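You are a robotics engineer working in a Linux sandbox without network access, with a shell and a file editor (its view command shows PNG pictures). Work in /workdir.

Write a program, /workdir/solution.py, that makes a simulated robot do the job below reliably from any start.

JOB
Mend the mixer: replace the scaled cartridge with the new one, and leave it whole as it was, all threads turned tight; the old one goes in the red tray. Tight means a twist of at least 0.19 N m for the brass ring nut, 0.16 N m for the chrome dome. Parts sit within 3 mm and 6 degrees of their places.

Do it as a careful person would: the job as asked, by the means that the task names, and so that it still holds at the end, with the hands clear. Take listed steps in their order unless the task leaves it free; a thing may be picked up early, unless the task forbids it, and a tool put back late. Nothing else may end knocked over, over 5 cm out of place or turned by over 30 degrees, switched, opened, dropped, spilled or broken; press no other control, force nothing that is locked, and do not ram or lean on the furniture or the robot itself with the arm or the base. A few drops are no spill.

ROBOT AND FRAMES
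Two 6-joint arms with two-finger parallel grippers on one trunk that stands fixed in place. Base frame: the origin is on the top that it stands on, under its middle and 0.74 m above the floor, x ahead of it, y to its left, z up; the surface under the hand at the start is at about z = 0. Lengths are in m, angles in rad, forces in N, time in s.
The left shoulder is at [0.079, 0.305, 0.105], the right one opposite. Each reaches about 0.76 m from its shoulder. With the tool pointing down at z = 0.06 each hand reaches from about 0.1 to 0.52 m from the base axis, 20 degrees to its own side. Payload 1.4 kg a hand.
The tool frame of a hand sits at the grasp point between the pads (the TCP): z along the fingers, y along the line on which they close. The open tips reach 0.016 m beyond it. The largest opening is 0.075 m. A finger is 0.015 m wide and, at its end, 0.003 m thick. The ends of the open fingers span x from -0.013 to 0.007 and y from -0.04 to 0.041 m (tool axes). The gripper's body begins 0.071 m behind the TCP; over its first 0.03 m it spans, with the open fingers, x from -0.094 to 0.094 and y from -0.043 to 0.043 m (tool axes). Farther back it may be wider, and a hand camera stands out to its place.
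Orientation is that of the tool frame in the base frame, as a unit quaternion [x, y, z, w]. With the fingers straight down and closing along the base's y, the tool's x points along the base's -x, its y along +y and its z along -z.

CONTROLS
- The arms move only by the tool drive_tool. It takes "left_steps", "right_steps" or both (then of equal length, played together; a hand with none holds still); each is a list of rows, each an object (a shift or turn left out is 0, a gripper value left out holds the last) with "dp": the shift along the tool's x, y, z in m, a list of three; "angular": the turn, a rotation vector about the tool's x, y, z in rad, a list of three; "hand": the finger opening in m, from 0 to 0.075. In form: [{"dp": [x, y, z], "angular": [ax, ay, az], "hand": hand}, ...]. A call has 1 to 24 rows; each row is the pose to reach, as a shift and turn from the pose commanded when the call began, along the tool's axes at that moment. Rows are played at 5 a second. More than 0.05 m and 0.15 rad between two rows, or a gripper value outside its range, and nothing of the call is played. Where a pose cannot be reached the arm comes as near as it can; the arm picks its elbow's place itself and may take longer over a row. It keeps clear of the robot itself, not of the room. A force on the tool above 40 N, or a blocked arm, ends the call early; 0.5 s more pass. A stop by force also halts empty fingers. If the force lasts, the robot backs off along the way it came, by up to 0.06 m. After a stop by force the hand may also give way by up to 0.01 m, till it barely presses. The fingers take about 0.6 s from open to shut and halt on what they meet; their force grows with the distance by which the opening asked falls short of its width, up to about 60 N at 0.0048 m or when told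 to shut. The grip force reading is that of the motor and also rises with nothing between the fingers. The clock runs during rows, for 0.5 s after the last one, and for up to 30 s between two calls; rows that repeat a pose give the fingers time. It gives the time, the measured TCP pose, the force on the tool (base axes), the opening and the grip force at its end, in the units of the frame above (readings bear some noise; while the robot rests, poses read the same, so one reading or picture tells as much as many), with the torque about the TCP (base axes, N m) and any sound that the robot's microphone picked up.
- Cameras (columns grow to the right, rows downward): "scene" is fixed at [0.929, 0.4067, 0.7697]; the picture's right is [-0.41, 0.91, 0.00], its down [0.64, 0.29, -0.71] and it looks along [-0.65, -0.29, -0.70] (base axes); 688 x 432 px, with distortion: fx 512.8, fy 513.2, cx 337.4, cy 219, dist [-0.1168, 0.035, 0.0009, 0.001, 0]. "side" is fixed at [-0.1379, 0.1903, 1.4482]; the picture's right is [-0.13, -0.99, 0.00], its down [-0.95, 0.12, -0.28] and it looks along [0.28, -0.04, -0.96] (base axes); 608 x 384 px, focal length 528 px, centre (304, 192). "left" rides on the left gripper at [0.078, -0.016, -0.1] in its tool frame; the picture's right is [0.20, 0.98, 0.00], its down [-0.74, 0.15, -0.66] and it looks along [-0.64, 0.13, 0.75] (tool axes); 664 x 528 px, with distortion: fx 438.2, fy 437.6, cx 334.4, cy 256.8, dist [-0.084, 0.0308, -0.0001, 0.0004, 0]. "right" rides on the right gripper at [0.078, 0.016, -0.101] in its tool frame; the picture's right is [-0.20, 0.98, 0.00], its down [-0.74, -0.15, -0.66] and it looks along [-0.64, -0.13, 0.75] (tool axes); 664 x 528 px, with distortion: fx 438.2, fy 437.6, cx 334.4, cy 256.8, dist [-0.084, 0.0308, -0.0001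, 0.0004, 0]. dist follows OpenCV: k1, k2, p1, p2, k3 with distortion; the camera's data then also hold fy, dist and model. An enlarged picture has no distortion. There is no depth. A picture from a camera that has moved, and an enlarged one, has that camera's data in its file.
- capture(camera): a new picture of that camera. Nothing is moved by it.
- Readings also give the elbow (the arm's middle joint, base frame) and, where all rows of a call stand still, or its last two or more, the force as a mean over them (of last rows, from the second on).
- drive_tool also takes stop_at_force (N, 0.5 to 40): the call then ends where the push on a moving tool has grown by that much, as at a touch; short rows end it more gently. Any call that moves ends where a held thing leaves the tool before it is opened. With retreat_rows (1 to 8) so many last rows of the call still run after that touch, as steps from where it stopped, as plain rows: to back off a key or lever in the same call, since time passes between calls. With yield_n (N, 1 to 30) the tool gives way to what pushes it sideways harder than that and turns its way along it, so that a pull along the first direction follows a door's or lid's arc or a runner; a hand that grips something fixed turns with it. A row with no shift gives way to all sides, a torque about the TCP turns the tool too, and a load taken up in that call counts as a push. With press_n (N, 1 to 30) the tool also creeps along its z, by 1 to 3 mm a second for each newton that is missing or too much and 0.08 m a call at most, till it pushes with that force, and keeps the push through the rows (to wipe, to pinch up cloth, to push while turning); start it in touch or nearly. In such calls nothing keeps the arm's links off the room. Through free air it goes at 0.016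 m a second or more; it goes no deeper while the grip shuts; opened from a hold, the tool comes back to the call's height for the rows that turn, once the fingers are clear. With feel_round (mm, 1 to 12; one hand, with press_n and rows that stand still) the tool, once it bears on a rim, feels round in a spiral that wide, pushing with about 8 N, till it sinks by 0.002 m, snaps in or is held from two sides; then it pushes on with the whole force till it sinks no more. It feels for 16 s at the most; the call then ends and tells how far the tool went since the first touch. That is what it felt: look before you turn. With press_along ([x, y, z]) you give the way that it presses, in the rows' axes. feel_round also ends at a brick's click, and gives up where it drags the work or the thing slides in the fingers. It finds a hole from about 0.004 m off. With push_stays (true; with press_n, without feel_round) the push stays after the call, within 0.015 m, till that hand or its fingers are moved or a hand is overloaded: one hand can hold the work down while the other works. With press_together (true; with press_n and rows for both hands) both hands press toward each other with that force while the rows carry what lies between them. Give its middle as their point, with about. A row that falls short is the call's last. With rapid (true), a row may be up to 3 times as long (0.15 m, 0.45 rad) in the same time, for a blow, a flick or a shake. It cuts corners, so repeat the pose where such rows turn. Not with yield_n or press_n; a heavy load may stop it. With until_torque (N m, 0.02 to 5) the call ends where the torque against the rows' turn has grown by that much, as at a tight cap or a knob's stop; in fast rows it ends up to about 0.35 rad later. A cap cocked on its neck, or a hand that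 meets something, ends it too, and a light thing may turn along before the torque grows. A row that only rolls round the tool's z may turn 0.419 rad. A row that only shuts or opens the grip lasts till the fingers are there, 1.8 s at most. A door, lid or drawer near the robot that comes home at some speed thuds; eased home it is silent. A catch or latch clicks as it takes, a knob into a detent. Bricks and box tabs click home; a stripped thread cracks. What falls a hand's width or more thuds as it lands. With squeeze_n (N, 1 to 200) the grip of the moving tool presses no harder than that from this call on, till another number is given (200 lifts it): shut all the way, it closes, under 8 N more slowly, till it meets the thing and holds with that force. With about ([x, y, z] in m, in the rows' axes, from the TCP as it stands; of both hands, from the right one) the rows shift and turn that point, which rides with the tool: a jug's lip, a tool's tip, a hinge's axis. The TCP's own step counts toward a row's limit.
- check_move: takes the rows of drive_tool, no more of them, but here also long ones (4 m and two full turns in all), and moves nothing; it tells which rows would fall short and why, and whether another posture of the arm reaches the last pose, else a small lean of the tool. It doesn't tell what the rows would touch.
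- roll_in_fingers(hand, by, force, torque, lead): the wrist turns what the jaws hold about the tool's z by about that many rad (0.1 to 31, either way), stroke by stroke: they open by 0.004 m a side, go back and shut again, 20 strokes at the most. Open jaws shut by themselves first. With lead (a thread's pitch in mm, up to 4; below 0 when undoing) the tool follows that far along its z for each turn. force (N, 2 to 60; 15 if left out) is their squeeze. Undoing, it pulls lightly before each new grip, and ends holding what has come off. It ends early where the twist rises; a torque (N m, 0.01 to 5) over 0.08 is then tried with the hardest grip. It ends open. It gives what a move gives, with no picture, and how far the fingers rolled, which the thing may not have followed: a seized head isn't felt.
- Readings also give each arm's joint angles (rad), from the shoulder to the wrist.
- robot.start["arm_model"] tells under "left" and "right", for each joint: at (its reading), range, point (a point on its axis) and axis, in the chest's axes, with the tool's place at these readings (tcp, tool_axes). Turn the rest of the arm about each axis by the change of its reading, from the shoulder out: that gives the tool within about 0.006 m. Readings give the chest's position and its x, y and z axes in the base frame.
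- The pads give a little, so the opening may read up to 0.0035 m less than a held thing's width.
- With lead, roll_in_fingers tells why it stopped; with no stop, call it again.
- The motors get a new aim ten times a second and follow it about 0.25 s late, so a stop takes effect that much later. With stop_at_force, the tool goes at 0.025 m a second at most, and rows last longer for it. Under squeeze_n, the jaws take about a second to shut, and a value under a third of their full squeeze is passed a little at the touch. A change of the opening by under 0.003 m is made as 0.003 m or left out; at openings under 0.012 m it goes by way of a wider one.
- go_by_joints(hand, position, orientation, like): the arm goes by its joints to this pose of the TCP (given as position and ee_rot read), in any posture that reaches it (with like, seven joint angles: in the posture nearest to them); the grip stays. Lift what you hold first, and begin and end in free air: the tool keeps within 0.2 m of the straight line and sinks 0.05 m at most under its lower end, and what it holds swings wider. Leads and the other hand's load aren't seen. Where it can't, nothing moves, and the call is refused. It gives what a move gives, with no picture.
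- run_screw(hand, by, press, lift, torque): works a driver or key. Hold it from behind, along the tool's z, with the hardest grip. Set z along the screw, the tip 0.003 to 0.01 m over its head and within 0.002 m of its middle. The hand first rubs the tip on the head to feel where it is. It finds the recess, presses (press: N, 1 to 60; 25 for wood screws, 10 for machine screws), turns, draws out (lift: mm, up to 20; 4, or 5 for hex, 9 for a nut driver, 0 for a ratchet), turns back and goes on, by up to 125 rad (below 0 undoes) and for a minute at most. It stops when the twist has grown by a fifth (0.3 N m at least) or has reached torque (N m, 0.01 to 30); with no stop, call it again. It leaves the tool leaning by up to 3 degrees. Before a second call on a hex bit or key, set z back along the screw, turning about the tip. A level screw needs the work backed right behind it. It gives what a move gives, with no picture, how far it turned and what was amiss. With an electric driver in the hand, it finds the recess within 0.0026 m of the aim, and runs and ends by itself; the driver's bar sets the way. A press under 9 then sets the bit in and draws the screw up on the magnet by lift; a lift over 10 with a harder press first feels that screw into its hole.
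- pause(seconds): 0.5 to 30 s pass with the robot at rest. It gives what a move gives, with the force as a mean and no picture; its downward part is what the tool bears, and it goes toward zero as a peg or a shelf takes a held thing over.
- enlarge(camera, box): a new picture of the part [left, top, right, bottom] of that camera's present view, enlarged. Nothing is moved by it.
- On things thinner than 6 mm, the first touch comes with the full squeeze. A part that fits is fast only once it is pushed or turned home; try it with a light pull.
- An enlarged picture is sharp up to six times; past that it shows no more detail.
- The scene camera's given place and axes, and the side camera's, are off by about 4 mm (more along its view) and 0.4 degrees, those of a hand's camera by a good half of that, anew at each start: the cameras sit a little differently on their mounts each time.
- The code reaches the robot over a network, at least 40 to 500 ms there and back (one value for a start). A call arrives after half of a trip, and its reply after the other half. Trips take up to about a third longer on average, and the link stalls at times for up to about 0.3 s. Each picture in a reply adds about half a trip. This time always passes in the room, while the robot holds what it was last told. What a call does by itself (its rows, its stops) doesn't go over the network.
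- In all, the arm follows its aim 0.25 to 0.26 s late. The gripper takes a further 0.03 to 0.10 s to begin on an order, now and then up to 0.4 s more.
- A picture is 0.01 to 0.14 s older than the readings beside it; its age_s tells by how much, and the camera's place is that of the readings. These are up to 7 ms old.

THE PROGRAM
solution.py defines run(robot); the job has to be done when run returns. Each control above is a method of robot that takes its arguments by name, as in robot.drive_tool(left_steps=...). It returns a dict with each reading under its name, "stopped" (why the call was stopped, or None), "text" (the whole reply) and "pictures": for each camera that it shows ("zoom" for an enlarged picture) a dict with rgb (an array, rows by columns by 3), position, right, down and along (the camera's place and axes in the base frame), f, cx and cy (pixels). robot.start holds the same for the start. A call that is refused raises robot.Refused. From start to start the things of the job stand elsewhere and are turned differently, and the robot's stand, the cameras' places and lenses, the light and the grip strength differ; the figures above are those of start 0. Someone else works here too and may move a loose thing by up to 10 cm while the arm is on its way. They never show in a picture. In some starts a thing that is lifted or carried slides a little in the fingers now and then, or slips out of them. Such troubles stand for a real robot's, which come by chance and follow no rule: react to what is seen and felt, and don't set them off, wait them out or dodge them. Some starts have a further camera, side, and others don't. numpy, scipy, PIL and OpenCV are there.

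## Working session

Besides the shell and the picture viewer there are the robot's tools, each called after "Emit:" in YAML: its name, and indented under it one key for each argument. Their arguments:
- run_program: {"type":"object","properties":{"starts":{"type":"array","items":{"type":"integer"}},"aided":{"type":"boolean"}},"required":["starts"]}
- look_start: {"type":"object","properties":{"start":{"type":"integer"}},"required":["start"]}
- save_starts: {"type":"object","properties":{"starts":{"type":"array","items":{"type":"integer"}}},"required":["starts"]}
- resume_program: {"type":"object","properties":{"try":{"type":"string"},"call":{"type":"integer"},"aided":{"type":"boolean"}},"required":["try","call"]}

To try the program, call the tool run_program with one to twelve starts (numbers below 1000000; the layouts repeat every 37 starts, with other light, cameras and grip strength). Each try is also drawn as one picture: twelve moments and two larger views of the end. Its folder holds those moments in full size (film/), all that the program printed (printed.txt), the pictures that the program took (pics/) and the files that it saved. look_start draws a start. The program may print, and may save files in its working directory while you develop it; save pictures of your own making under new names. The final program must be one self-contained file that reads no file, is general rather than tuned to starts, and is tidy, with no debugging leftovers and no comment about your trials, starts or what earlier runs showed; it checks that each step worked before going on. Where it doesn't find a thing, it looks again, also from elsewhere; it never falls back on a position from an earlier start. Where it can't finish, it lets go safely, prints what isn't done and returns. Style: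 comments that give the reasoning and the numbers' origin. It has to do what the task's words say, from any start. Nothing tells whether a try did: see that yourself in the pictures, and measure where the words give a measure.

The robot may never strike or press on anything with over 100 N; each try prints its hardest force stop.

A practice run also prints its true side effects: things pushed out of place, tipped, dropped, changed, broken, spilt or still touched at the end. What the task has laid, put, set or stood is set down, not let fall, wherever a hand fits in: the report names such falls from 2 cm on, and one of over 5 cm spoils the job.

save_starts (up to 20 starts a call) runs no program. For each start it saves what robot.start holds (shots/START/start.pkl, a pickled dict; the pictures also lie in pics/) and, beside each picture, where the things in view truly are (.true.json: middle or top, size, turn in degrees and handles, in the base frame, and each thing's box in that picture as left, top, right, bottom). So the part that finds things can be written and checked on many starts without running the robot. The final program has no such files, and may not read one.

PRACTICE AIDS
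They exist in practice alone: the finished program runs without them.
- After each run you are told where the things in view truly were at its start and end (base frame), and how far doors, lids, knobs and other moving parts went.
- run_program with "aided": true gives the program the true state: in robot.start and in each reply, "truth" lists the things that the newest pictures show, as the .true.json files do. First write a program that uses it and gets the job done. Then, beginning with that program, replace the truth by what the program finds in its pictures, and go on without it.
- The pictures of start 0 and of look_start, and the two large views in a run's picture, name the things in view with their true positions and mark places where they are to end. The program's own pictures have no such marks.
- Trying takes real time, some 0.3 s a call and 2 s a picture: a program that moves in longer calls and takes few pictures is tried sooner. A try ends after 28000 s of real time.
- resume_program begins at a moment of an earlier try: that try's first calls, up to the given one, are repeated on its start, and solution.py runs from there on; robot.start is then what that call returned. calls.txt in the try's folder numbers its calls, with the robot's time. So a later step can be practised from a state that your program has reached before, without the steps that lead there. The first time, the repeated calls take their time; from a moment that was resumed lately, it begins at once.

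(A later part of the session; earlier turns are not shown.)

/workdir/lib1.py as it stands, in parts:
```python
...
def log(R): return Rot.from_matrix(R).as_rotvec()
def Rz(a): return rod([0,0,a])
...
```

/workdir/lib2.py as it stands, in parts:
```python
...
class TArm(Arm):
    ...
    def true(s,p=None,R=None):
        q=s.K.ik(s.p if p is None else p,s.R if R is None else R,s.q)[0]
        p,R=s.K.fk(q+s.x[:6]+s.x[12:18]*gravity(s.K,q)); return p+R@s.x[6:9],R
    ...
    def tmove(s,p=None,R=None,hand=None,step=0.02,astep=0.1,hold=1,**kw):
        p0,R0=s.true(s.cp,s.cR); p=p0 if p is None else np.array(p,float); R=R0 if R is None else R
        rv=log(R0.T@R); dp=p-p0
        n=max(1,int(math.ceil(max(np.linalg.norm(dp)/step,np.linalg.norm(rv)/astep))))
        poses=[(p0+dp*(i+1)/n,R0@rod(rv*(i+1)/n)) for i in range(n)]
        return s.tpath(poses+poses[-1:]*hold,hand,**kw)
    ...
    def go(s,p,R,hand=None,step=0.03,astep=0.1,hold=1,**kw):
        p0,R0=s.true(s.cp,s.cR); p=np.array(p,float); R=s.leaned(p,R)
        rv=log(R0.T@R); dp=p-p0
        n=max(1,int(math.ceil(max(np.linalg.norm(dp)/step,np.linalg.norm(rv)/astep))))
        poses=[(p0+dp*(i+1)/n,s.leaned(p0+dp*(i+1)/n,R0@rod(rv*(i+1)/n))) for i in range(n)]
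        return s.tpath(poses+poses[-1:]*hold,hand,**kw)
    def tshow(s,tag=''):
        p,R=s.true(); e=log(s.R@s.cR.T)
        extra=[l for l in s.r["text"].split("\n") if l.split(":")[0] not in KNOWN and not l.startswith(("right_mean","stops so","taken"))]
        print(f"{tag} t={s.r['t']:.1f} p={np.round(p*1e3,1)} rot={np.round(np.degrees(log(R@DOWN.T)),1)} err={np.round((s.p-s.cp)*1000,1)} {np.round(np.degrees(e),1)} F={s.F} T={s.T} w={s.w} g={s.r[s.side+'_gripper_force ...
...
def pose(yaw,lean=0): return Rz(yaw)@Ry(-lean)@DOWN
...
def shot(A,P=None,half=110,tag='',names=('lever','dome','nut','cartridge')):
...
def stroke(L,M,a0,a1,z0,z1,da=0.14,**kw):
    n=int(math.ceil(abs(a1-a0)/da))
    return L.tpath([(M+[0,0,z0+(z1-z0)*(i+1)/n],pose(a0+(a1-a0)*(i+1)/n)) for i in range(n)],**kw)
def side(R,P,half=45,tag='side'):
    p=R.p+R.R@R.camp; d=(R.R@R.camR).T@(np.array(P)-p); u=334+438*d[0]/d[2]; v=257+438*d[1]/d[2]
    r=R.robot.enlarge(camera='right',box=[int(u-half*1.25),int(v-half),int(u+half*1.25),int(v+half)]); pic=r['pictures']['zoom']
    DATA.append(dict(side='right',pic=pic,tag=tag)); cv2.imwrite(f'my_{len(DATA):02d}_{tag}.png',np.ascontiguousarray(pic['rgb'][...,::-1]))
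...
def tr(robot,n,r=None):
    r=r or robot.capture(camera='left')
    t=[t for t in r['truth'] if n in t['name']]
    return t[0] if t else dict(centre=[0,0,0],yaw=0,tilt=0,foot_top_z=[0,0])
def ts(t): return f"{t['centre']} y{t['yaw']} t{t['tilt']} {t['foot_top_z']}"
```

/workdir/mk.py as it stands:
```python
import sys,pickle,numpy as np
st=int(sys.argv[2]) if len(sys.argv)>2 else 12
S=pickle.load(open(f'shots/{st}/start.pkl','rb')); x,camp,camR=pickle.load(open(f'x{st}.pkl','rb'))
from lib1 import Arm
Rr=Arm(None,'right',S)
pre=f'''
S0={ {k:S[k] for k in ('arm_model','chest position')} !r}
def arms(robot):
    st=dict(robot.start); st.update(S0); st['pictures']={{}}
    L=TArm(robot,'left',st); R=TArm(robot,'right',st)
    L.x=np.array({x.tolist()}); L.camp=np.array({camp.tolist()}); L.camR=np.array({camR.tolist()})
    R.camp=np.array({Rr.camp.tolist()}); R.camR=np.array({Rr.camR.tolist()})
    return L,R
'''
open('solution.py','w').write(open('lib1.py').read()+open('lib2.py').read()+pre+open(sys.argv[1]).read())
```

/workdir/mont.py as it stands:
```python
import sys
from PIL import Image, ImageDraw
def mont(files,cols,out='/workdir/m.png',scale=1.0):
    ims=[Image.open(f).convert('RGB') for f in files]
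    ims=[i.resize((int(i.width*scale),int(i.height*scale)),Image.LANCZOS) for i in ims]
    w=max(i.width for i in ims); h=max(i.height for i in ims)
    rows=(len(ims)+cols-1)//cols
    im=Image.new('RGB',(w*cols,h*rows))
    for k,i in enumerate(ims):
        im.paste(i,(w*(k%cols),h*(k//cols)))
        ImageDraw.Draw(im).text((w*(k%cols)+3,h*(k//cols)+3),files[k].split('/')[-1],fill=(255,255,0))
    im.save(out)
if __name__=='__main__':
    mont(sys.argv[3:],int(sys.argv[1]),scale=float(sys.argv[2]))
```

```bash
cd /workdir; head -22 runs/019_start12/printed.txt | cut -c1-170
```

```text
[0.334, 0.196, 0.126] y-15.0 t0 [0.117, 0.135]
grip t=567.9 p=[334.3 194.9 142.5] rot=[-0.1  0.2 74.5] err=[-0.3 -0.3  0. ] [-0.2  0.1 -0. ] F=[ 2.8 -1.2  2.3] T=[ 0.26  0.32 -0.05] w=0.0355 g=34.6 left_mean force: [1
  turn t=571.1 p=[332.3 196.  141.8] rot=[  0.2   0.6 -16.8] err=[-2.2  0.9  0.7] [0.3 0.5 0.4] F=[-1.7  2.2  0.9] T=[-0.21  0.23  0.06] w=0.0355 g=35.0
  turn t=574.2 p=[335.3 196.6 141.8] rot=[   0.4    0.3 -108.3] err=[0.8 1.4 1.2] [ 0.4 -0.1  0.5] F=[ 4.6 -1.6  3.7] T=[0.08 0.14 0.09] w=0.0355 g=34.7
    [0.334, 0.196, 0.125] y163.0 t0 [0.116, 0.134] [0.316, 0.196, 0.064] y179.0 t0 [0.01, 0.118]
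grip t=581.7 p=[334.1 194.5 141. ] rot=[-0.1  0.  74.3] err=[-0.4 -0.7 -0.8] [-0.1 -0.  -0.2] F=[-0.6 -0.1  0. ] T=[ 0.01  0.05 -0.01] w=0.0355 g=33.5 left_mean force: [0
  turn t=584.8 p=[332.4 196.1 140.5] rot=[  0.3   0.7 -17.1] err=[-2.1  1.   0.1] [0.4 0.6 0.1] F=[5.2 1.2 1.6] T=[-0.37  0.11  0.11] w=0.0355 g=33.6
  turn t=588.1 p=[335.3 196.5 140.8] rot=[   0.5    0.5 -108.5] err=[0.8 1.3 0.9] [ 0.6 -0.1  0.4] F=[ 4.7 -2.   3.8] T=[0.03 0.17 0.07] w=0.0355 g=33.3
    [0.334, 0.196, 0.124] y-19.0 t0 [0.115, 0.133] [0.316, 0.196, 0.064] y179.0 t0 [0.01, 0.118]
grip t=595.5 p=[334.4 194.4 141.1] rot=[ 0.1  0.3 74.3] err=[-0.1 -0.8  0. ] [-0.   0.3 -0.2] F=[-0.2 -0.3  0. ] T=[ 0.05 -0.08 -0.04] w=0.0355 g=33.5 left_mean force: [-
  turn t=598.9 p=[331.9 196.  140.3] rot=[  0.2   0.7 -16.8] err=[-2.6  0.9  0.6] [0.3 0.7 0.4] F=[-1.2  1.9 -0.8] T=[ 0.01 -0.03  0.06] w=0.0355 g=33.4
  turn t=602.1 p=[335.3 196.6 140.1] rot=[   0.5    0.6 -108.3] err=[0.8 1.4 0.9] [ 0.7 -0.1  0.6] F=[ 3.  -0.1  2.5] T=[-0.16 -0.19  0.03] w=0.0355 g=32.6
    [0.334, 0.196, 0.124] y160.0 t0 [0.115, 0.133] [0.316, 0.196, 0.064] y179.0 t0 [0.01, 0.118]
grip t=609.5 p=[334.1 194.2 140.4] rot=[ 0.2  0.2 74.4] err=[-0.4 -1.   0. ] [ 0.   0.2 -0.1] F=[ 0.6 -0.6  0. ] T=[ 0.01 -0.02 -0.02] w=0.0355 g=32.7 left_mean force: [0
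  turn t=612.9 p=[331.9 196.  139.9] rot=[  0.3   0.6 -17. ] err=[-2.6  0.8  0.9] [0.4 0.5 0.2] F=[ 5.1 -0.4  1.5] T=[-0.03  0.13  0.09] w=0.0355 g=32.5
  turn t=616.0 p=[335.5 196.9 139.7] rot=[   0.7    0.5 -108.2] err=[1.  1.7 1.2] [ 0.6 -0.2  0.7] F=[1.1 0.5 2.6] T=[-0.12 -0.31  0.1 ] w=0.0355 g=31.9
    [0.335, 0.196, 0.123] y-20.0 t0 [0.114, 0.132] [0.317, 0.196, 0.064] y179.0 t0 [0.01, 0.118]
grip t=623.3 p=[334.3 194.8 139.1] rot=[ 0.1  0.3 74.3] err=[-0.2 -0.4 -0.6] [-0.   0.3 -0.2] F=[-1.7 -0.7 -0.1] T=[-0.08 -0.25  0.  ] w=0.0355 g=32.8 left_mean force: [-
  turn t=626.5 p=[332.6 195.8 138.4] rot=[  0.1   0.6 -16.8] err=[-1.9  0.6  0.1] [0.2 0.6 0.4] F=[-3.2  1.  -0.2] T=[ 0.26 -0.04  0.09] w=0.0355 g=32.2
  turn t=629.6 p=[335.4 196.5 138.9] rot=[   0.3    0.3 -108.5] err=[1.  1.3 1. ] [ 0.4 -0.   0.4] F=[ 4.6 -1.6  3.8] T=[0.05 0.08 0.09] w=0.0355 g=32.3
    [0.335, 0.196, 0.122] y160.0 t0 [0.113, 0.131] [0.317, 0.196, 0.064] y179.0 t0 [0.01, 0.118]
grip t=637.0 p=[334.6 194.5 139. ] rot=[ 0.1  0.3 74.2] err=[ 0.1 -0.7  0. ] [-0.   0.3 -0.3] F=[ 0.3 -0.9 -0.5] T=[ 0.06 -0.01  0.  ] w=0.0355 g=33.4 left_mean force: [0
```

```bash
cd /workdir; cat > e15.py <<'E'
M=np.array([0.3345,0.1952,0])
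def run(robot):
    L,R=arms(robot)
    z=0.1385
    for sq in (25,40,200):
        L.tmove(hand=0.05,hold=2); a=math.atan2(-L.true()[1][1,0],-L.true()[1][0,0]); stroke(L,M,a,0.5,z,z,da=0.4,rapid=True); L.tmove(hold=2)
        L.tmove(hand=0.0,hold=4,squeeze_n=sq); L.tshow('grip')
        for k in range(1,13):
            L.tmove(M+[0,0,z],pose(0.5-0.025*k),hold=1)
            r=robot.capture(camera='left'); n=tr(robot,'nut',r); m=tr(robot,'basin mixer',r)
            print(k,'lag %.1f'%np.degrees(log(L.R@L.cR.T)[2]),'Tz',L.T[2],'w',L.w,'nut',n['yaw'],'mixer',m['centre'][:2],m['yaw'],L.r.get('heard',''))
E
python3 mk.py e15.py; tail -1 runs/019_start12/calls.txt
```

```text
413 647.4 s pause
```

Emit:
resume_program:
  try: "019_start12"
  call: 413
  aided: true

```text
start 12: the program ran to its end; ended at 720 s after 84 calls; force stops 0; side effects: bm nut is still touched; picture: runs/020_start12/film.png
truly, at the start (base frame, m): new cartridge middle [0.228, 0.402, 0.047], turned -3.0 degrees; chrome dome middle [0.335, 0.195, 0.126], turned -180.0 degrees; tap lever middle [0.299, 0.195, 0.152], turned -180.0 degrees; scrap top [0.36, 0.345, 0.014], turned -90.0 degrees; red tray middle [0.36, 0.345, 0.023], turned -90.0 degrees; basin mixer middle [0.317, 0.195, 0.064], turned -180.0 degrees; tap board middle [0.32, 0.12, 0.005], turned -90.0 degrees; basin mixer leaflet middle [0.574, -0.143, 0.133], turned -87.0 degrees; yellow t-shirt middle [0.49, 0.532, 0.022], its own corners (two of the hem, then the upper outer ends) [[0.513, 0.481, 0.003], [0.484, 0.536, 0.002], [0.552, 0.564, 0.001], [0.375, 0.488, 0.002]], the middle of its top edge [0.455, 0.577, 0.002], 22% lying open
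truly, at the end (base frame, m): new cartridge middle [0.335, 0.194, 0.113], turned 180.0 degrees; brass ring nut middle [0.335, 0.196, 0.121], turned -16.0 degrees; chrome dome middle [0.256, 0.105, 0.018], turned -77.0 degrees; tap lever middle [0.31, 0.053, 0.026], turned 178.0 degrees; scaled cartridge middle [0.362, 0.356, 0.051], turned -151.0 degrees; scrap top [0.36, 0.345, 0.014], turned -90.0 degrees; basin mixer middle [0.317, 0.196, 0.064], turned 179.0 degrees; tap board middle [0.32, 0.12, 0.005], turned -90.0 degrees; red tray middle [0.36, 0.345, 0.023], turned -90.0 degrees; basin mixer leaflet middle [0.574, -0.143, 0.133], turned -87.0 degrees; yellow t-shirt middle [0.49, 0.532, 0.022], its own corners (two of the hem, then the upper outer ends) [[0.513, 0.481, 0.003], [0.484, 0.536, 0.002], [0.552, 0.564, 0.001], [0.375, 0.488, 0.002]], the middle of its top edge [0.455, 0.577, 0.002], 22% lying open
.1 w 0.0359 nut -9.0 mixer [0.317, 0.196] 179.0 
5 lag 1.6 Tz 0.12 w 0.0355 nut -9.0 mixer [0.317, 0.196] 179.0 
6 lag 2.5 Tz 0.18 w 0.0355 nut -9.0 mixer [0.317, 0.196] 179.0 
7 lag 3.1 Tz 0.3 w 0.0355 nut -9.0 mixer [0.317, 0.196] 179.0 
8 lag 3.4 Tz 0.33 w 0.0355 nut -10.0 mixer [0.317, 0.196] 179.0 
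9 lag 3.3 Tz 0.36 w 0.0355 nut -11.0 mixer [0.317, 0.196] 179.0 
10 lag 3.5 Tz 0.38 w 0.0355 nut -12.0 mixer [0.317, 0.196] 179.0 
11 lag 3.4 Tz 0.38 w 0.0355 nut -13.0 mixer [0.317, 0.196] 179.0 
12 lag 3.7 Tz 0.35 w 0.0355 nut -14.0 mixer [0.317, 0.196] 179.0 
grip t=679.1 p=[332.  194.8 138.4] rot=[ 0.2  0.1 29.7] err=[-2.5 -0.4 -0.1] [0.2 0.1 1. ] F=[-0.1  0.   1. ] T=[ 0.06  0.02 -0.02] w=0.0363 g=35.7 left_mean force: [0.93, -0.33, 0.75]
1 lag 2.2 Tz 0.14 w 0.0363 nut -14.0 mixer [0.317, 0.196] 179.0 
2 lag 3.2 Tz 0.34 w 0.0363 nut -14.0 mixer [0.317, 0.196] 179.0 
3 lag 3.8 Tz 0.34 w 0.0363 nut -15.0 mixer [0.317, 0.196] 179.0 
4 lag 3.4 Tz 0.34 w 0.0363 nut -15.0 mixer [0.317, 0.196] 179.0 
5 lag 3.0 Tz 0.3 w 0.0363 nut -15.0 mixer [0.317, 0.196] 179.0 
6 lag 3.1 Tz 0.25 w 0.0363 nut -15.0 mixer [0.317, 0.196] 179.0 
7 lag 3.1 Tz 0.24 w 0.0359 nut -15.0 mixer [0.317, 0.196] 179.0 
8 lag 2.4 Tz 0.19 w 0.0359 nut -15.0 mixer [0.317, 0.196] 179.0 
9 lag 2.0 Tz 0.17 w 0.0355 nut -15.0 mixer [0.317, 0.196] 179.0 
10 lag 2.5 Tz 0.15 w 0.0355 nut -15.0 mixer [0.317, 0.196] 179.0 
11 lag 3.1 Tz 0.29 w 0.0355 nut -15.0 mixer [0.317, 0.196] 179.0 
12 lag 3.6 Tz 0.35 w 0.0355 nut -16.0 mixer [0.317, 0.196] 179.0 
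grip t=702.5 p=[332.3 194.7 137.8] rot=[ 0.3  0.3 29.6] err=[-2.2 -0.5 -0.7] [0.2 0.4 0.9] F=[0.6 0.1 1.1] T=[ 0.09  0.04 -0.02] w=0.0363 g=55.8 left_mean force: [0.63, -0.38, 0.77]
1 lag 2.1 Tz 0.12 w 0.0363 nut -16.0 mixer [0.317, 0.196] 179.0 
2 lag 3.3 Tz 0.39 w 0.0363 nut -16.0 mixer [0.317, 0.196] 179.0 
3 lag 4.3 Tz 0.55 w 0.0363 nut -16.0 mixer [0.317, 0.196] 179.0 
4 lag 4.2 Tz 0.46 w 0.0363 nut -16.0 mixer [0.317, 0.196] 179.0 
5 lag 4.6 Tz 0.47 w 0.0363 nut -16.0 mixer [0.317, 0.196] 179.0 
6 lag 3.9 Tz 0.47 w 0.0359 nut -16.0 mixer [0.317, 0.196] 179.0 
7 lag 3.8 Tz 0.39 w 0.0359 nut -16.0 mixer [0.317, 0.196] 179.0 
8 lag 3.0 Tz 0.33 w 0.0355 nut -16.0 mixer [0.317, 0.196] 179.0 
9 lag 2.7 Tz 0.24 w 0.0355 nut -16.0 mixer [0.317, 0.196] 179.0 
10 lag 2.7 Tz 0.24 w 0.0355 nut -16.0 mixer [0.317, 0.196] 179.0 
11 lag 3.2 Tz 0.29 w 0.0352 nut -16.0 mixer [0.317, 0.196] 179.0 
12 lag 3.9 Tz 0.38 w 0.0352 nut -16.0 mixer [0.317, 0.196] 179.0
```

```bash
cd /workdir; head -14 runs/020_start12/printed.txt | cut -c1-170
```

```text
grip t=654.9 p=[333. 195. 138.] rot=[ 0.2  0.3 29.6] err=[-1.5 -0.2 -0.5] [0.1 0.3 0.9] F=[ 0.3 -0.2 -0.1] T=[ 0.14  0.08 -0.04] w=0.0363 g=20.7 left_mean force: [0.26, -
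1 lag 2.1 Tz 0.12 w 0.0363 nut -9.0 mixer [0.317, 0.196] 179.0 
2 lag 2.3 Tz 0.11 w 0.0363 nut -9.0 mixer [0.317, 0.196] 179.0 
3 lag 2.2 Tz 0.09 w 0.0359 nut -9.0 mixer [0.317, 0.196] 179.0 
4 lag 2.4 Tz 0.1 w 0.0359 nut -9.0 mixer [0.317, 0.196] 179.0 
5 lag 1.6 Tz 0.12 w 0.0355 nut -9.0 mixer [0.317, 0.196] 179.0 
6 lag 2.5 Tz 0.18 w 0.0355 nut -9.0 mixer [0.317, 0.196] 179.0 
7 lag 3.1 Tz 0.3 w 0.0355 nut -9.0 mixer [0.317, 0.196] 179.0 
8 lag 3.4 Tz 0.33 w 0.0355 nut -10.0 mixer [0.317, 0.196] 179.0 
9 lag 3.3 Tz 0.36 w 0.0355 nut -11.0 mixer [0.317, 0.196] 179.0 
10 lag 3.5 Tz 0.38 w 0.0355 nut -12.0 mixer [0.317, 0.196] 179.0 
11 lag 3.4 Tz 0.38 w 0.0355 nut -13.0 mixer [0.317, 0.196] 179.0 
12 lag 3.7 Tz 0.35 w 0.0355 nut -14.0 mixer [0.317, 0.196] 179.0 
grip t=679.1 p=[332.  194.8 138.4] rot=[ 0.2  0.1 29.7] err=[-2.5 -0.4 -0.1] [0.2 0.1 1. ] F=[-0.1  0.   1. ] T=[ 0.06  0.02 -0.02] w=0.0363 g=35.7 left_mean force: [0.93
```

```bash
cd /workdir; cat > e16.py <<'E'
M=np.array([0.3348,0.1955,0])
def run(robot):
    L,R=arms(robot)
    L.tmove(hand=0.06,hold=3); L.tmove(M+[0,0,0.17]); D=np.array([0.255,0.1005,0])
    L.go(D+[0,0,0.18],pose(-0.8),hand=0.065); L.go(D+[0,0,0.06],pose(-0.8)); L.tmove(D+[0,0,0.029],step=0.01); L.tmove(hand=0.0,hold=3,squeeze_n=30); L.tshow('grip')
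    L.go(D+[0,0,0.182],pose(-0.8)); L.go([0.3,0.15,0.182],pose(0.5)); L.go(M+[0,0,0.182],pose(1.3)); L.go(M+[0,0,0.172],pose(1.3));L.tmove(M+[0,0,0.160],pose(1.3))
    p0,R0=L.true(); t=tr(robot,'dome'); c=np.array(t['centre']); print(ts(t)); shot(L,M+[0,0,0.14],110,tag='dome',names=[])
    p0=p0+np.r_[(M-c)[:2],0]
    for dx,dy in [(0,0),(2,0),(0,3),(-4,0),(0,-5),(0,0)]:
        p=p0+[dx*1e-3,dy*1e-3,0]
        L.tmove(p,R0,step=0.005); t0=tr(robot,'dome')
        L.tmove(p-[0,0,0.026],step=0.002,stop_at_force=6); t=tr(robot,'dome')
        print(dx,dy,ts(t0),'->',ts(t),L.F,np.round(L.true()[0]*1e3,1),bool(L.r['stopped']))
        if dx or dy: L.tmove(p,step=0.004)
    L.tmove(hand=0.06,hold=3); print(ts(tr(robot,'dome')))
    a0,a1=-1.9,1.3
    z=0.1405
    L.tmove(M+[0,0,z],pose(a1),step=0.003)
    for k in range(8):
        L.tmove(hand=0.0,hold=3,squeeze_n=40)
        stroke(L,M,a1,a0,z-0.001,z-0.0018,until_torque=0.2)
        r=robot.capture(camera='left'); print(k,L.T[2],np.round(L.true()[0]*1e3,1),L.w,ts(tr(robot,'dome',r)),tr(robot,'basin mixer',r)['yaw'])
        if L.r['stopped']: break
        z-=0.0007
        L.tmove(hand=0.06,hold=2); stroke(L,M,a0,a1,z,z,da=0.4,rapid=True); L.tmove(hold=1)
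    for sq in (200,):
        L.tmove(hand=0.06,hold=2); a=math.atan2(-L.true()[1][1,0],-L.true()[1][0,0]); stroke(L,M,a,0.5,z,z,da=0.4,rapid=True); L.tmove(hold=2)
        L.tmove(hand=0.0,hold=4,squeeze_n=sq)
        for k in range(1,16):
            L.tmove(M+[0,0,z],pose(0.5-0.025*k),hold=1)
            r=robot.capture(camera='left'); n=tr(robot,'dome',r); m=tr(robot,'basin mixer',r)
            print(k,'lag %.1f'%np.degrees(log(L.R@L.cR.T)[2]),'Tz',L.T[2],'w',L.w,n['yaw'],m['yaw'],L.r.get('heard',''))
E
python3 mk.py e16.py; tail -1 runs/020_start12/calls.txt
```

```text
497 719.9 s capture
```

Emit:
resume_program:
  try: "020_start12"
  call: 497
  aided: true

```text
start 12: the program ran to its end; ended at 842 s after 93 calls; force stops 0; side effects: bm dome is still touched; picture: runs/021_start12/film.png
truly, at the start (base frame, m): new cartridge middle [0.228, 0.402, 0.047], turned -3.0 degrees; chrome dome middle [0.335, 0.195, 0.126], turned -180.0 degrees; tap lever middle [0.299, 0.195, 0.152], turned -180.0 degrees; scrap top [0.36, 0.345, 0.014], turned -90.0 degrees; red tray middle [0.36, 0.345, 0.023], turned -90.0 degrees; basin mixer middle [0.317, 0.195, 0.064], turned -180.0 degrees; tap board middle [0.32, 0.12, 0.005], turned -90.0 degrees; basin mixer leaflet middle [0.574, -0.143, 0.133], turned -87.0 degrees; yellow t-shirt middle [0.49, 0.532, 0.022], its own corners (two of the hem, then the upper outer ends) [[0.513, 0.481, 0.003], [0.484, 0.536, 0.002], [0.552, 0.564, 0.001], [0.375, 0.488, 0.002]], the middle of its top edge [0.455, 0.577, 0.002], 22% lying open
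truly, at the end (base frame, m): new cartridge middle [0.335, 0.194, 0.113], turned 180.0 degrees; brass ring nut middle [0.335, 0.196, 0.121], turned -16.0 degrees; chrome dome middle [0.335, 0.196, 0.126], turned -135.0 degrees; tap lever middle [0.31, 0.053, 0.026], turned 178.0 degrees; scaled cartridge middle [0.362, 0.356, 0.051], turned -151.0 degrees; scrap top [0.36, 0.345, 0.014], turned -90.0 degrees; basin mixer middle [0.317, 0.196, 0.064], turned 179.0 degrees; tap board middle [0.32, 0.12, 0.005], turned -90.0 degrees; red tray middle [0.36, 0.345, 0.023], turned -90.0 degrees; basin mixer leaflet middle [0.574, -0.143, 0.133], turned -87.0 degrees; yellow t-shirt middle [0.49, 0.532, 0.022], its own corners (two of the hem, then the upper outer ends) [[0.513, 0.481, 0.003], [0.484, 0.536, 0.002], [0.552, 0.564, 0.001], [0.375, 0.488, 0.002]], the middle of its top edge [0.455, 0.577, 0.002], 22% lying open
grip t=732.0 p=[252.2 102.3  30.7] rot=[ -0.7  -0.3 -48.3] err=[-2.6  1.8  1.7] [-0.7 -0.  -2.5] F=[-0.5  1.4  0.4] T=[-0.03  0.01 -0.03] w=0.0459 g=25.8 left_mean force: [-0.42, -0.13, 0.8]
[0.336, 0.198, 0.148] y44.0 t1 [0.139, 0.157]
0 0 [0.335, 0.196, 0.148] y42.0 t1 [0.139, 0.157] -> [0.335, 0.196, 0.129] y43.0 t0 [0.12, 0.137] [-5.2  0.8 -5.3] [332.7 191.  141.1] True
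2 0 [0.338, 0.195, 0.148] y45.0 t0 [0.139, 0.156] -> [0.335, 0.196, 0.13] y46.0 t0 [0.122, 0.138] [-3.9  1.6 -3.2] [333.5 190.5 142. ] True
0 3 [0.334, 0.2, 0.148] y46.0 t1 [0.14, 0.157] -> [0.334, 0.2, 0.139] y46.0 t1 [0.13, 0.147] [-2.3  0.1 -0.9] [332.3 195.9 151.9] True
-4 0 [0.332, 0.197, 0.147] y46.0 t1 [0.139, 0.156] -> [0.331, 0.196, 0.138] y47.0 t1 [0.13, 0.147] [2.1 0.7 2.3] [329.3 191.1 151.2] True
0 -5 [0.336, 0.192, 0.148] y47.0 t1 [0.139, 0.157] -> [0.334, 0.192, 0.138] y47.0 t1 [0.13, 0.147] [0.1 0.3 0.1] [332.7 187.1 151.3] True
0 0 [0.336, 0.194, 0.147] y47.0 t1 [0.139, 0.156] -> [0.335, 0.196, 0.129] y47.0 t0 [0.12, 0.137] [-0.2 -0.5 -0.2] [333.6 191.6 141.5] True
[0.335, 0.196, 0.129] y47.0 t0 [0.12, 0.137]
0 0.11 [335.6 197.  140. ] 0.0459 [0.335, 0.196, 0.128] y-135.0 t0 [0.12, 0.136] 179.0
1 0.06 [335.4 195.8 138.9] 0.0459 [0.335, 0.196, 0.127] y43.0 t0 [0.119, 0.135] 179.0
2 -0.24 [335.2 196.1 138.1] 0.0459 [0.335, 0.196, 0.126] y-125.0 t0 [0.118, 0.135] 179.0
1 lag 1.5 Tz 0.21 w 0.0455 -126.0 179.0 
2 lag 2.5 Tz 0.22 w 0.0455 -126.0 179.0 
3 lag 2.4 Tz 0.21 w 0.0455 -128.0 179.0 
4 lag 2.7 Tz 0.31 w 0.0455 -129.0 179.0 
5 lag 2.1 Tz 0.35 w 0.0455 -131.0 179.0 
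6 lag 2.8 Tz 0.29 w 0.0455 -131.0 179.0 
7 lag 2.2 Tz 0.28 w 0.0455 -133.0 179.0 
8 lag 2.3 Tz 0.36 w 0.0455 -135.0 179.0 
9 lag 3.5 Tz 0.46 w 0.0455 -135.0 179.0 
10 lag 4.9 Tz 0.65 w 0.0455 -135.0 179.0 
11 lag 5.9 Tz 0.88 w 0.0455 -135.0 179.0 
12 lag 6.7 Tz 1.02 w 0.0455 -135.0 179.0 
13 lag 7.2 Tz 1.09 w 0.0455 -135.0 179.0 
14 lag 6.4 Tz 0.96 w 0.0459 -135.0 179.0 
15 lag 5.9 Tz 0.88 w 0.0459 -135.0 179.0
```

```bash
cd /workdir; cat e4.py | head -20; cat e5.py | head -20; cut -c1-200 runs/007_start12/printed.txt | tail -12;  tail -1 runs/021_start12/calls.txt
```

```text
M=np.array([0.335,0.195,0])
def run(robot):
    L,R=arms(robot)
    L.move(L.cp+[0,0,0.015]); L.move(L.cp+[0,0,0.12],Ry(-0.6)@DOWN)
    R.move(R.cp+[-0.08,0.03,0.03])
    b=[x for x in R.view((0.33,-0.12,0.17),(0.335,0.195,0.2)) if 5<x[1]<15]; print(b[0][3])
    b=[x for x in R.view((0.33,-0.12,0.16),(0.335,0.195,0.18))]; print([(round(x[1]),round(x[0],2),np.round(x[3],2).tolist()) for x in b][:5])
    R.joints(b[1][2],hold=2); R.tshow('r')
    lean=0.3
    L.joints(L.qread(M+[0,0,0.21],pose(0,0.4))); L.tshow(); shot(L,tag='above'); shot(R,tag='R')
    L.tmove(M+[0,0,0.185],pose(0,lean)); L.tshow(); shot(L,tag='above')
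    z=pose(0,lean)[:,2]
    g=M+[0,0,0.145]-z*0.010
    L.tmove(g,step=0.01); L.tshow(); shot(L,tag='around');  shot(R,M+[0,0,0.17],150,tag='R')
    L.tmove(hand=0.0,hold=4); L.tshow('grip'); shot(L,tag='grip')
    for dz in (0.004,0.008,0.012,0.018,0.025):
        L.tmove(g+[0,0,dz],step=0.002); L.tshow('pull')
    shot(L,tag='off'); shot(R,M+[0,0,0.15],70,tag='R')
M=np.array([0.335,0.195,0])
def run(robot):
    L,R=arms(robot)
    R.joints(R.K.ik(np.array([0.25,-0.15,0.2]),R.R,R.q)[0]); 
    p,Rt=L.true()
    L.tmove(p+[0,0,0.012]); L.tmove([0.345,0.05,0.19]); L.tmove([0.345,0.05,0.04]); L.tshow(); shot(L,tag='down',names=['lever'])
    L.tmove([0.345,0.05,0.022],step=0.003,stop_at_force=6); L.tshow('set'); shot(L,names=['lever'])
    L.tmove(hand=0.06,hold=3); L.tshow('open'); shot(L,tag='open',names=['lever'])
    L.tmove(L.true()[0]+[0,0,0.05]); shot(L,tag='up',names=['lever'])
    L.tmove([0.345,0.05,0.19]); L.tmove(M+[0,0,0.19],pose(0,0.3)); shot(L,tag='dome',names=[]); shot(L,M+[0,0,0.135],110,tag='dome',names=[])
    L.tmove(M+[0,0,0.16],pose(0,0)); shot(L,tag='dome',names=[]);shot(L,M+[0,0,0.135],110,tag='dome',names=[])
    L.tmove(M+[0,0,0.139],pose(0,0),step=0.005); L.tshow(); shot(L,tag='dome',names=[])
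    r=robot.roll_in_fingers(hand='left',by=-3.0,force=30,lead=-1.0); L.take(r); L.tshow('roll'); shot(L,tag='dome',names=['dome','nut'])
    r=robot.roll_in_fingers(hand='left',by=-12.0,force=30,lead=-1.0); L.take(r); L.tshow('roll'); shot(L,tag='dome',names=['dome','nut'])
pull t=29.6 p=[332.5 195.4 172. ] rot=[  0.1 -17.2  -0. ] err=[ 0.4  0.4 -0.5] [ 0.1 -0.1 -0. ] F=[-1.8  0.  -3. ] T=[-0.02  0.    0.03] w=0.0437 g=56.5
pull t=31.3 p=[331.7 195.7 179.1] rot=[  0.1 -17.3  -0. ] err=[-0.3  0.7 -0.4] [ 0.1 -0.1 -0. ] F=[-1.1 -0.3 -1.9] T=[ 0.02 -0.02  0.01] w=0.0437 g=56.0
    truth new cartridge [0.228, 0.402, 0.047] yaw -3.0 tilt 0 z [0.01, 0.083] [0.035, 0.037, 0.073] {}
    truth brass ring nut [0.335, 0.195, 0.121] yaw 180.0 tilt 0 z [0.112, 0.13] [0.037, 0.037, 0.018] {}
    truth chrome dome [0.335, 0.195, 0.126] yaw 180.0 tilt 0 z [0.118, 0.135] [0.046, 0.046, 0.016] {}
    truth tap lever [0.299, 0.195, 0.176] yaw 180.0 tilt 0 z [0.16, 0.192] [0.118, 0.045, 0.032] {}
    truth scaled cartridge [0.335, 0.194, 0.113] yaw 180.0 tilt 0 z [0.076, 0.149] [0.035, 0.037, 0.073] {}
    truth new cartridge [0.228, 0.402, 0.047] yaw -3.0 tilt 0 z [0.01, 0.083] [0.035, 0.037, 0.073] {}
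    truth brass ring nut [0.335, 0.195, 0.121] yaw 180.0 tilt 0 z [0.112, 0.13] [0.037, 0.037, 0.018] {}
    truth chrome dome [0.335, 0.195, 0.126] yaw 180.0 tilt 0 z [0.118, 0.135] [0.046, 0.046, 0.016] {}
    truth tap lever [0.299, 0.195, 0.176] yaw 180.0 tilt 0 z [0.16, 0.192] [0.118, 0.045, 0.032] {}
    truth scaled cartridge [0.335, 0.194, 0.113] yaw 180.0 tilt 0 z [0.076, 0.149] [0.035, 0.037, 0.073] {}
590 841.8 s capture
```

```bash
cd /workdir; cat > e17.py <<'E'
M=np.array([0.3348,0.1950,0])
def run(robot):
    L,R=arms(robot)
    L.tmove(hand=0.062,hold=3); L.tmove(M+[0,0,0.17]); D=np.array([0.345,0.05,0]); P=pose(0,0.3)
    L.go(D+[0,0,0.18],P,hand=0.07); L.go(D+[0,0,0.07],P); L.tmove(hold=3); L.cp,L.cR=L.p.copy(),L.R.copy(); L.tmove(D+[0,0,0.032],P,step=0.01); L.tmove(hand=0.0,hold=3,squeeze_n=200); L.tshow('grip')
    L.go(D+[0,0,0.19],P); L.go(M+[-0.003,0,0.19],P); L.go(M+[-0.003,0,0.177],P)
    p0,R0=L.true(); t=tr(robot,'lever'); print(ts(t)); shot(L,M+[0,0,0.15],130,tag='lever',names=[]); side(R,M+[0,0,0.15],70)
    a=math.radians(t['yaw']); c=np.array(t['centre'])-0.036*np.array([math.cos(a),math.sin(a),0])
    p0=p0+np.r_[(M-c)[:2],0]; Ra=Rz(math.radians((179-t['yaw']+180)%360-180)); p0=M+Ra@(p0-M); R0=Ra@R0
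    for dx,dy,a in [(0,0,0),(2,0,0),(0,2,0),(-3,0,0),(0,-4,0),(0,0,4),(0,0,-8),(0,0,0)]:
        Ra=Rz(math.radians(a)); p=M+Ra@(p0-M)+[dx*1e-3,dy*1e-3,0]
        L.tmove(p,Ra@R0,step=0.005); t0=tr(robot,'lever')
        L.tmove(p-[0,0,0.022],step=0.002,stop_at_force=4); t=tr(robot,'lever')
        print(dx,dy,a,ts(t0),'->',ts(t),L.F,np.round(L.true()[0]*1e3,1),bool(L.r['stopped']),L.r.get('heard'))
        L.tmove(p,step=0.004)
    for k in range(1,15):
        L.tmove(p-[0,0,0.008+0.002*k],step=0.002,hold=2); r=L.r; t=tr(robot,'lever'); print(k,ts(t),L.F,np.round(L.true()[0]*1e3,1),r.get('heard'))
        if L.F[2]>32: break
    side(R,M+[0,0,0.14],70)
E
python3 mk.py e17.py
```

```text
(no output)
```

Emit:
resume_program:
  try: "021_start12"
  call: 590
  aided: true

```text
start 12: the program ran to its end; ended at 927 s after 82 calls; force stops 0; side effects: bm lever is still touched; picture: runs/022_start12/film.png
truly, at the start (base frame, m): new cartridge middle [0.228, 0.402, 0.047], turned -3.0 degrees; chrome dome middle [0.335, 0.195, 0.126], turned -180.0 degrees; tap lever middle [0.299, 0.195, 0.152], turned -180.0 degrees; scrap top [0.36, 0.345, 0.014], turned -90.0 degrees; red tray middle [0.36, 0.345, 0.023], turned -90.0 degrees; basin mixer middle [0.317, 0.195, 0.064], turned -180.0 degrees; tap board middle [0.32, 0.12, 0.005], turned -90.0 degrees; basin mixer leaflet middle [0.574, -0.143, 0.133], turned -87.0 degrees; yellow t-shirt middle [0.49, 0.532, 0.022], its own corners (two of the hem, then the upper outer ends) [[0.513, 0.481, 0.003], [0.484, 0.536, 0.002], [0.552, 0.564, 0.001], [0.375, 0.488, 0.002]], the middle of its top edge [0.455, 0.577, 0.002], 22% lying open
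truly, at the end (base frame, m): brass ring nut middle [0.335, 0.196, 0.121], turned -16.0 degrees; chrome dome middle [0.335, 0.196, 0.126], turned -135.0 degrees; tap lever middle [0.299, 0.196, 0.152], turned 179.0 degrees; scaled cartridge middle [0.362, 0.356, 0.051], turned -151.0 degrees; scrap top [0.36, 0.345, 0.014], turned -90.0 degrees; basin mixer middle [0.317, 0.196, 0.064], turned 179.0 degrees; tap board middle [0.32, 0.12, 0.005], turned -90.0 degrees; red tray middle [0.36, 0.345, 0.023], turned -90.0 degrees; basin mixer leaflet middle [0.574, -0.143, 0.133], turned -87.0 degrees; yellow t-shirt middle [0.49, 0.532, 0.022], its own corners (two of the hem, then the upper outer ends) [[0.513, 0.481, 0.003], [0.484, 0.536, 0.002], [0.552, 0.564, 0.001], [0.375, 0.488, 0.002]], the middle of its top edge [0.455, 0.577, 0.002], 22% lying open
196, 0.17] y179.0 t1 [0.154, 0.186]
0 0 0 [0.299, 0.196, 0.17] y179.0 t1 [0.154, 0.186] -> [0.298, 0.196, 0.168] y179.0 t1 [0.151, 0.184] [ 0.   0.6 -1.8] [331.6 196.  173.5] True None
2 0 0 [0.3, 0.195, 0.17] y179.0 t1 [0.153, 0.186] -> [0.301, 0.195, 0.167] y179.0 t1 [0.151, 0.183] [ 0.2  0.3 -2.5] [334.  195.5 173.3] True None
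0 2 0 [0.299, 0.196, 0.17] y179.0 t1 [0.153, 0.187] -> [0.299, 0.196, 0.153] y179.0 t0 [0.136, 0.169] [ 3.  -1.   1.6] [331.7 196.4 159. ] True None
-3 0 0 [0.297, 0.197, 0.169] y179.0 t1 [0.153, 0.185] -> [0.296, 0.197, 0.165] y179.0 t1 [0.148, 0.182] [-0.3  1.2  0.1] [329.1 196.  171. ] True None
0 -4 0 [0.299, 0.192, 0.169] y179.0 t1 [0.153, 0.186] -> [0.299, 0.192, 0.167] y179.0 t1 [0.151, 0.184] [-2.5  0.9 -2.2] [332.6 191.3 173.5] True None
0 0 4 [0.299, 0.192, 0.17] y-177.0 t1 [0.153, 0.186] -> [0.299, 0.193, 0.153] y-177.0 t1 [0.137, 0.17] [-2.4  0.9 -2.9] [332.6 195.8 159.8] True None
0 0 -8 [0.298, 0.199, 0.17] y171.0 t0 [0.153, 0.186] -> [0.299, 0.2, 0.163] y171.0 t0 [0.147, 0.179] [-1.1 -1.  -2.8] [331.9 196.  168.9] True None
0 0 0 [0.299, 0.195, 0.17] y179.0 t0 [0.154, 0.187] -> [0.299, 0.196, 0.154] y179.0 t1 [0.138, 0.171] [-0.5 -0.4 -2.3] [331.7 195.6 160.7] True None
1 [0.299, 0.195, 0.16] y179.0 t1 [0.144, 0.176] [ 3.2 -1.1 -0.5] [331.8 194.6 165.9] None
2 [0.298, 0.195, 0.158] y179.0 t1 [0.142, 0.175] [ 3.1 -0.4  0.7] [331.7 194.7 164.4] None
3 [0.298, 0.195, 0.156] y179.0 t1 [0.14, 0.173] [ 2.  -1.4  0.1] [331.5 194.7 162.3] None
4 [0.299, 0.196, 0.154] y179.0 t1 [0.138, 0.171] [ 2.7 -0.2  0.2] [331.7 194.9 160.6] None
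5 [0.299, 0.196, 0.153] y179.0 t1 [0.137, 0.17] [ 1.7 -0.3  3.1] [332.  194.9 159.2] None
6 [0.299, 0.196, 0.153] y179.0 t0 [0.136, 0.169] [2.3 0.6 7.4] [332.1 195.  158.4] None
7 [0.299, 0.196, 0.152] y179.0 t0 [0.136, 0.169] [0.2 0.4 9.8] [332.  194.8 157.5] None
8 [0.299, 0.196, 0.152] y179.0 t0 [0.136, 0.168] [ 0.8 -0.3 13.6] [332.2 194.9 157.1] None
9 [0.299, 0.196, 0.152] y179.0 t0 [0.136, 0.168] [-1.1  0.7 16.9] [332.2 195.  156.5] None
10 [0.299, 0.196, 0.152] y179.0 t0 [0.136, 0.168] [-1.8  2.  19.7] [331.9 195.1 155.7] snap
11 [0.299, 0.196, 0.152] y179.0 t0 [0.136, 0.168] [-2.   1.2 21.8] [332.  195.1 154.1] None
12 [0.299, 0.196, 0.152] y179.0 t0 [0.136, 0.168] [-2.   0.8 23.2] [332.7 195.2 152.7] None
13 [0.299, 0.196, 0.152] y179.0 t0 [0.136, 0.168] [-4.8  1.2 24. ] [331.9 195.5 151.4] None
14 [0.299, 0.196, 0.152] y179.0 t0 [0.136, 0.168] [-4.1  1.1 28.1] [331.5 196.4 150.3] None
```

```bash
cd /workdir; head -4 runs/022_start12/printed.txt | cut -c1-200; python3 mont.py 3 0.7 runs/022_start12/my_*.png
```

```text
grip t=854.0 p=[345.5  50.1  31.3] rot=[ -0.3 -17.3  -0. ] err=[ 0.5  0.1 -0.7] [-0.3 -0.1 -0.1] F=[ 1.2 -1.4  2.2] T=[0.03 0.06 0.  ] w=0.044 g=56.4 left_mean force: [0.96, -1.04, 2.06]
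[0.299, 0.196, 0.17] y179.0 t1 [0.154, 0.186]
0 0 0 [0.299, 0.196, 0.17] y179.0 t1 [0.154, 0.186] -> [0.298, 0.196, 0.168] y179.0 t1 [0.151, 0.184] [ 0.   0.6 -1.8] [331.6 196.  173.5] True None
2 0 0 [0.3, 0.195, 0.17] y179.0 t1 [0.153, 0.186] -> [0.301, 0.195, 0.167] y179.0 t1 [0.151, 0.183] [ 0.2  0.3 -2.5] [334.  195.5 173.3] True None
```

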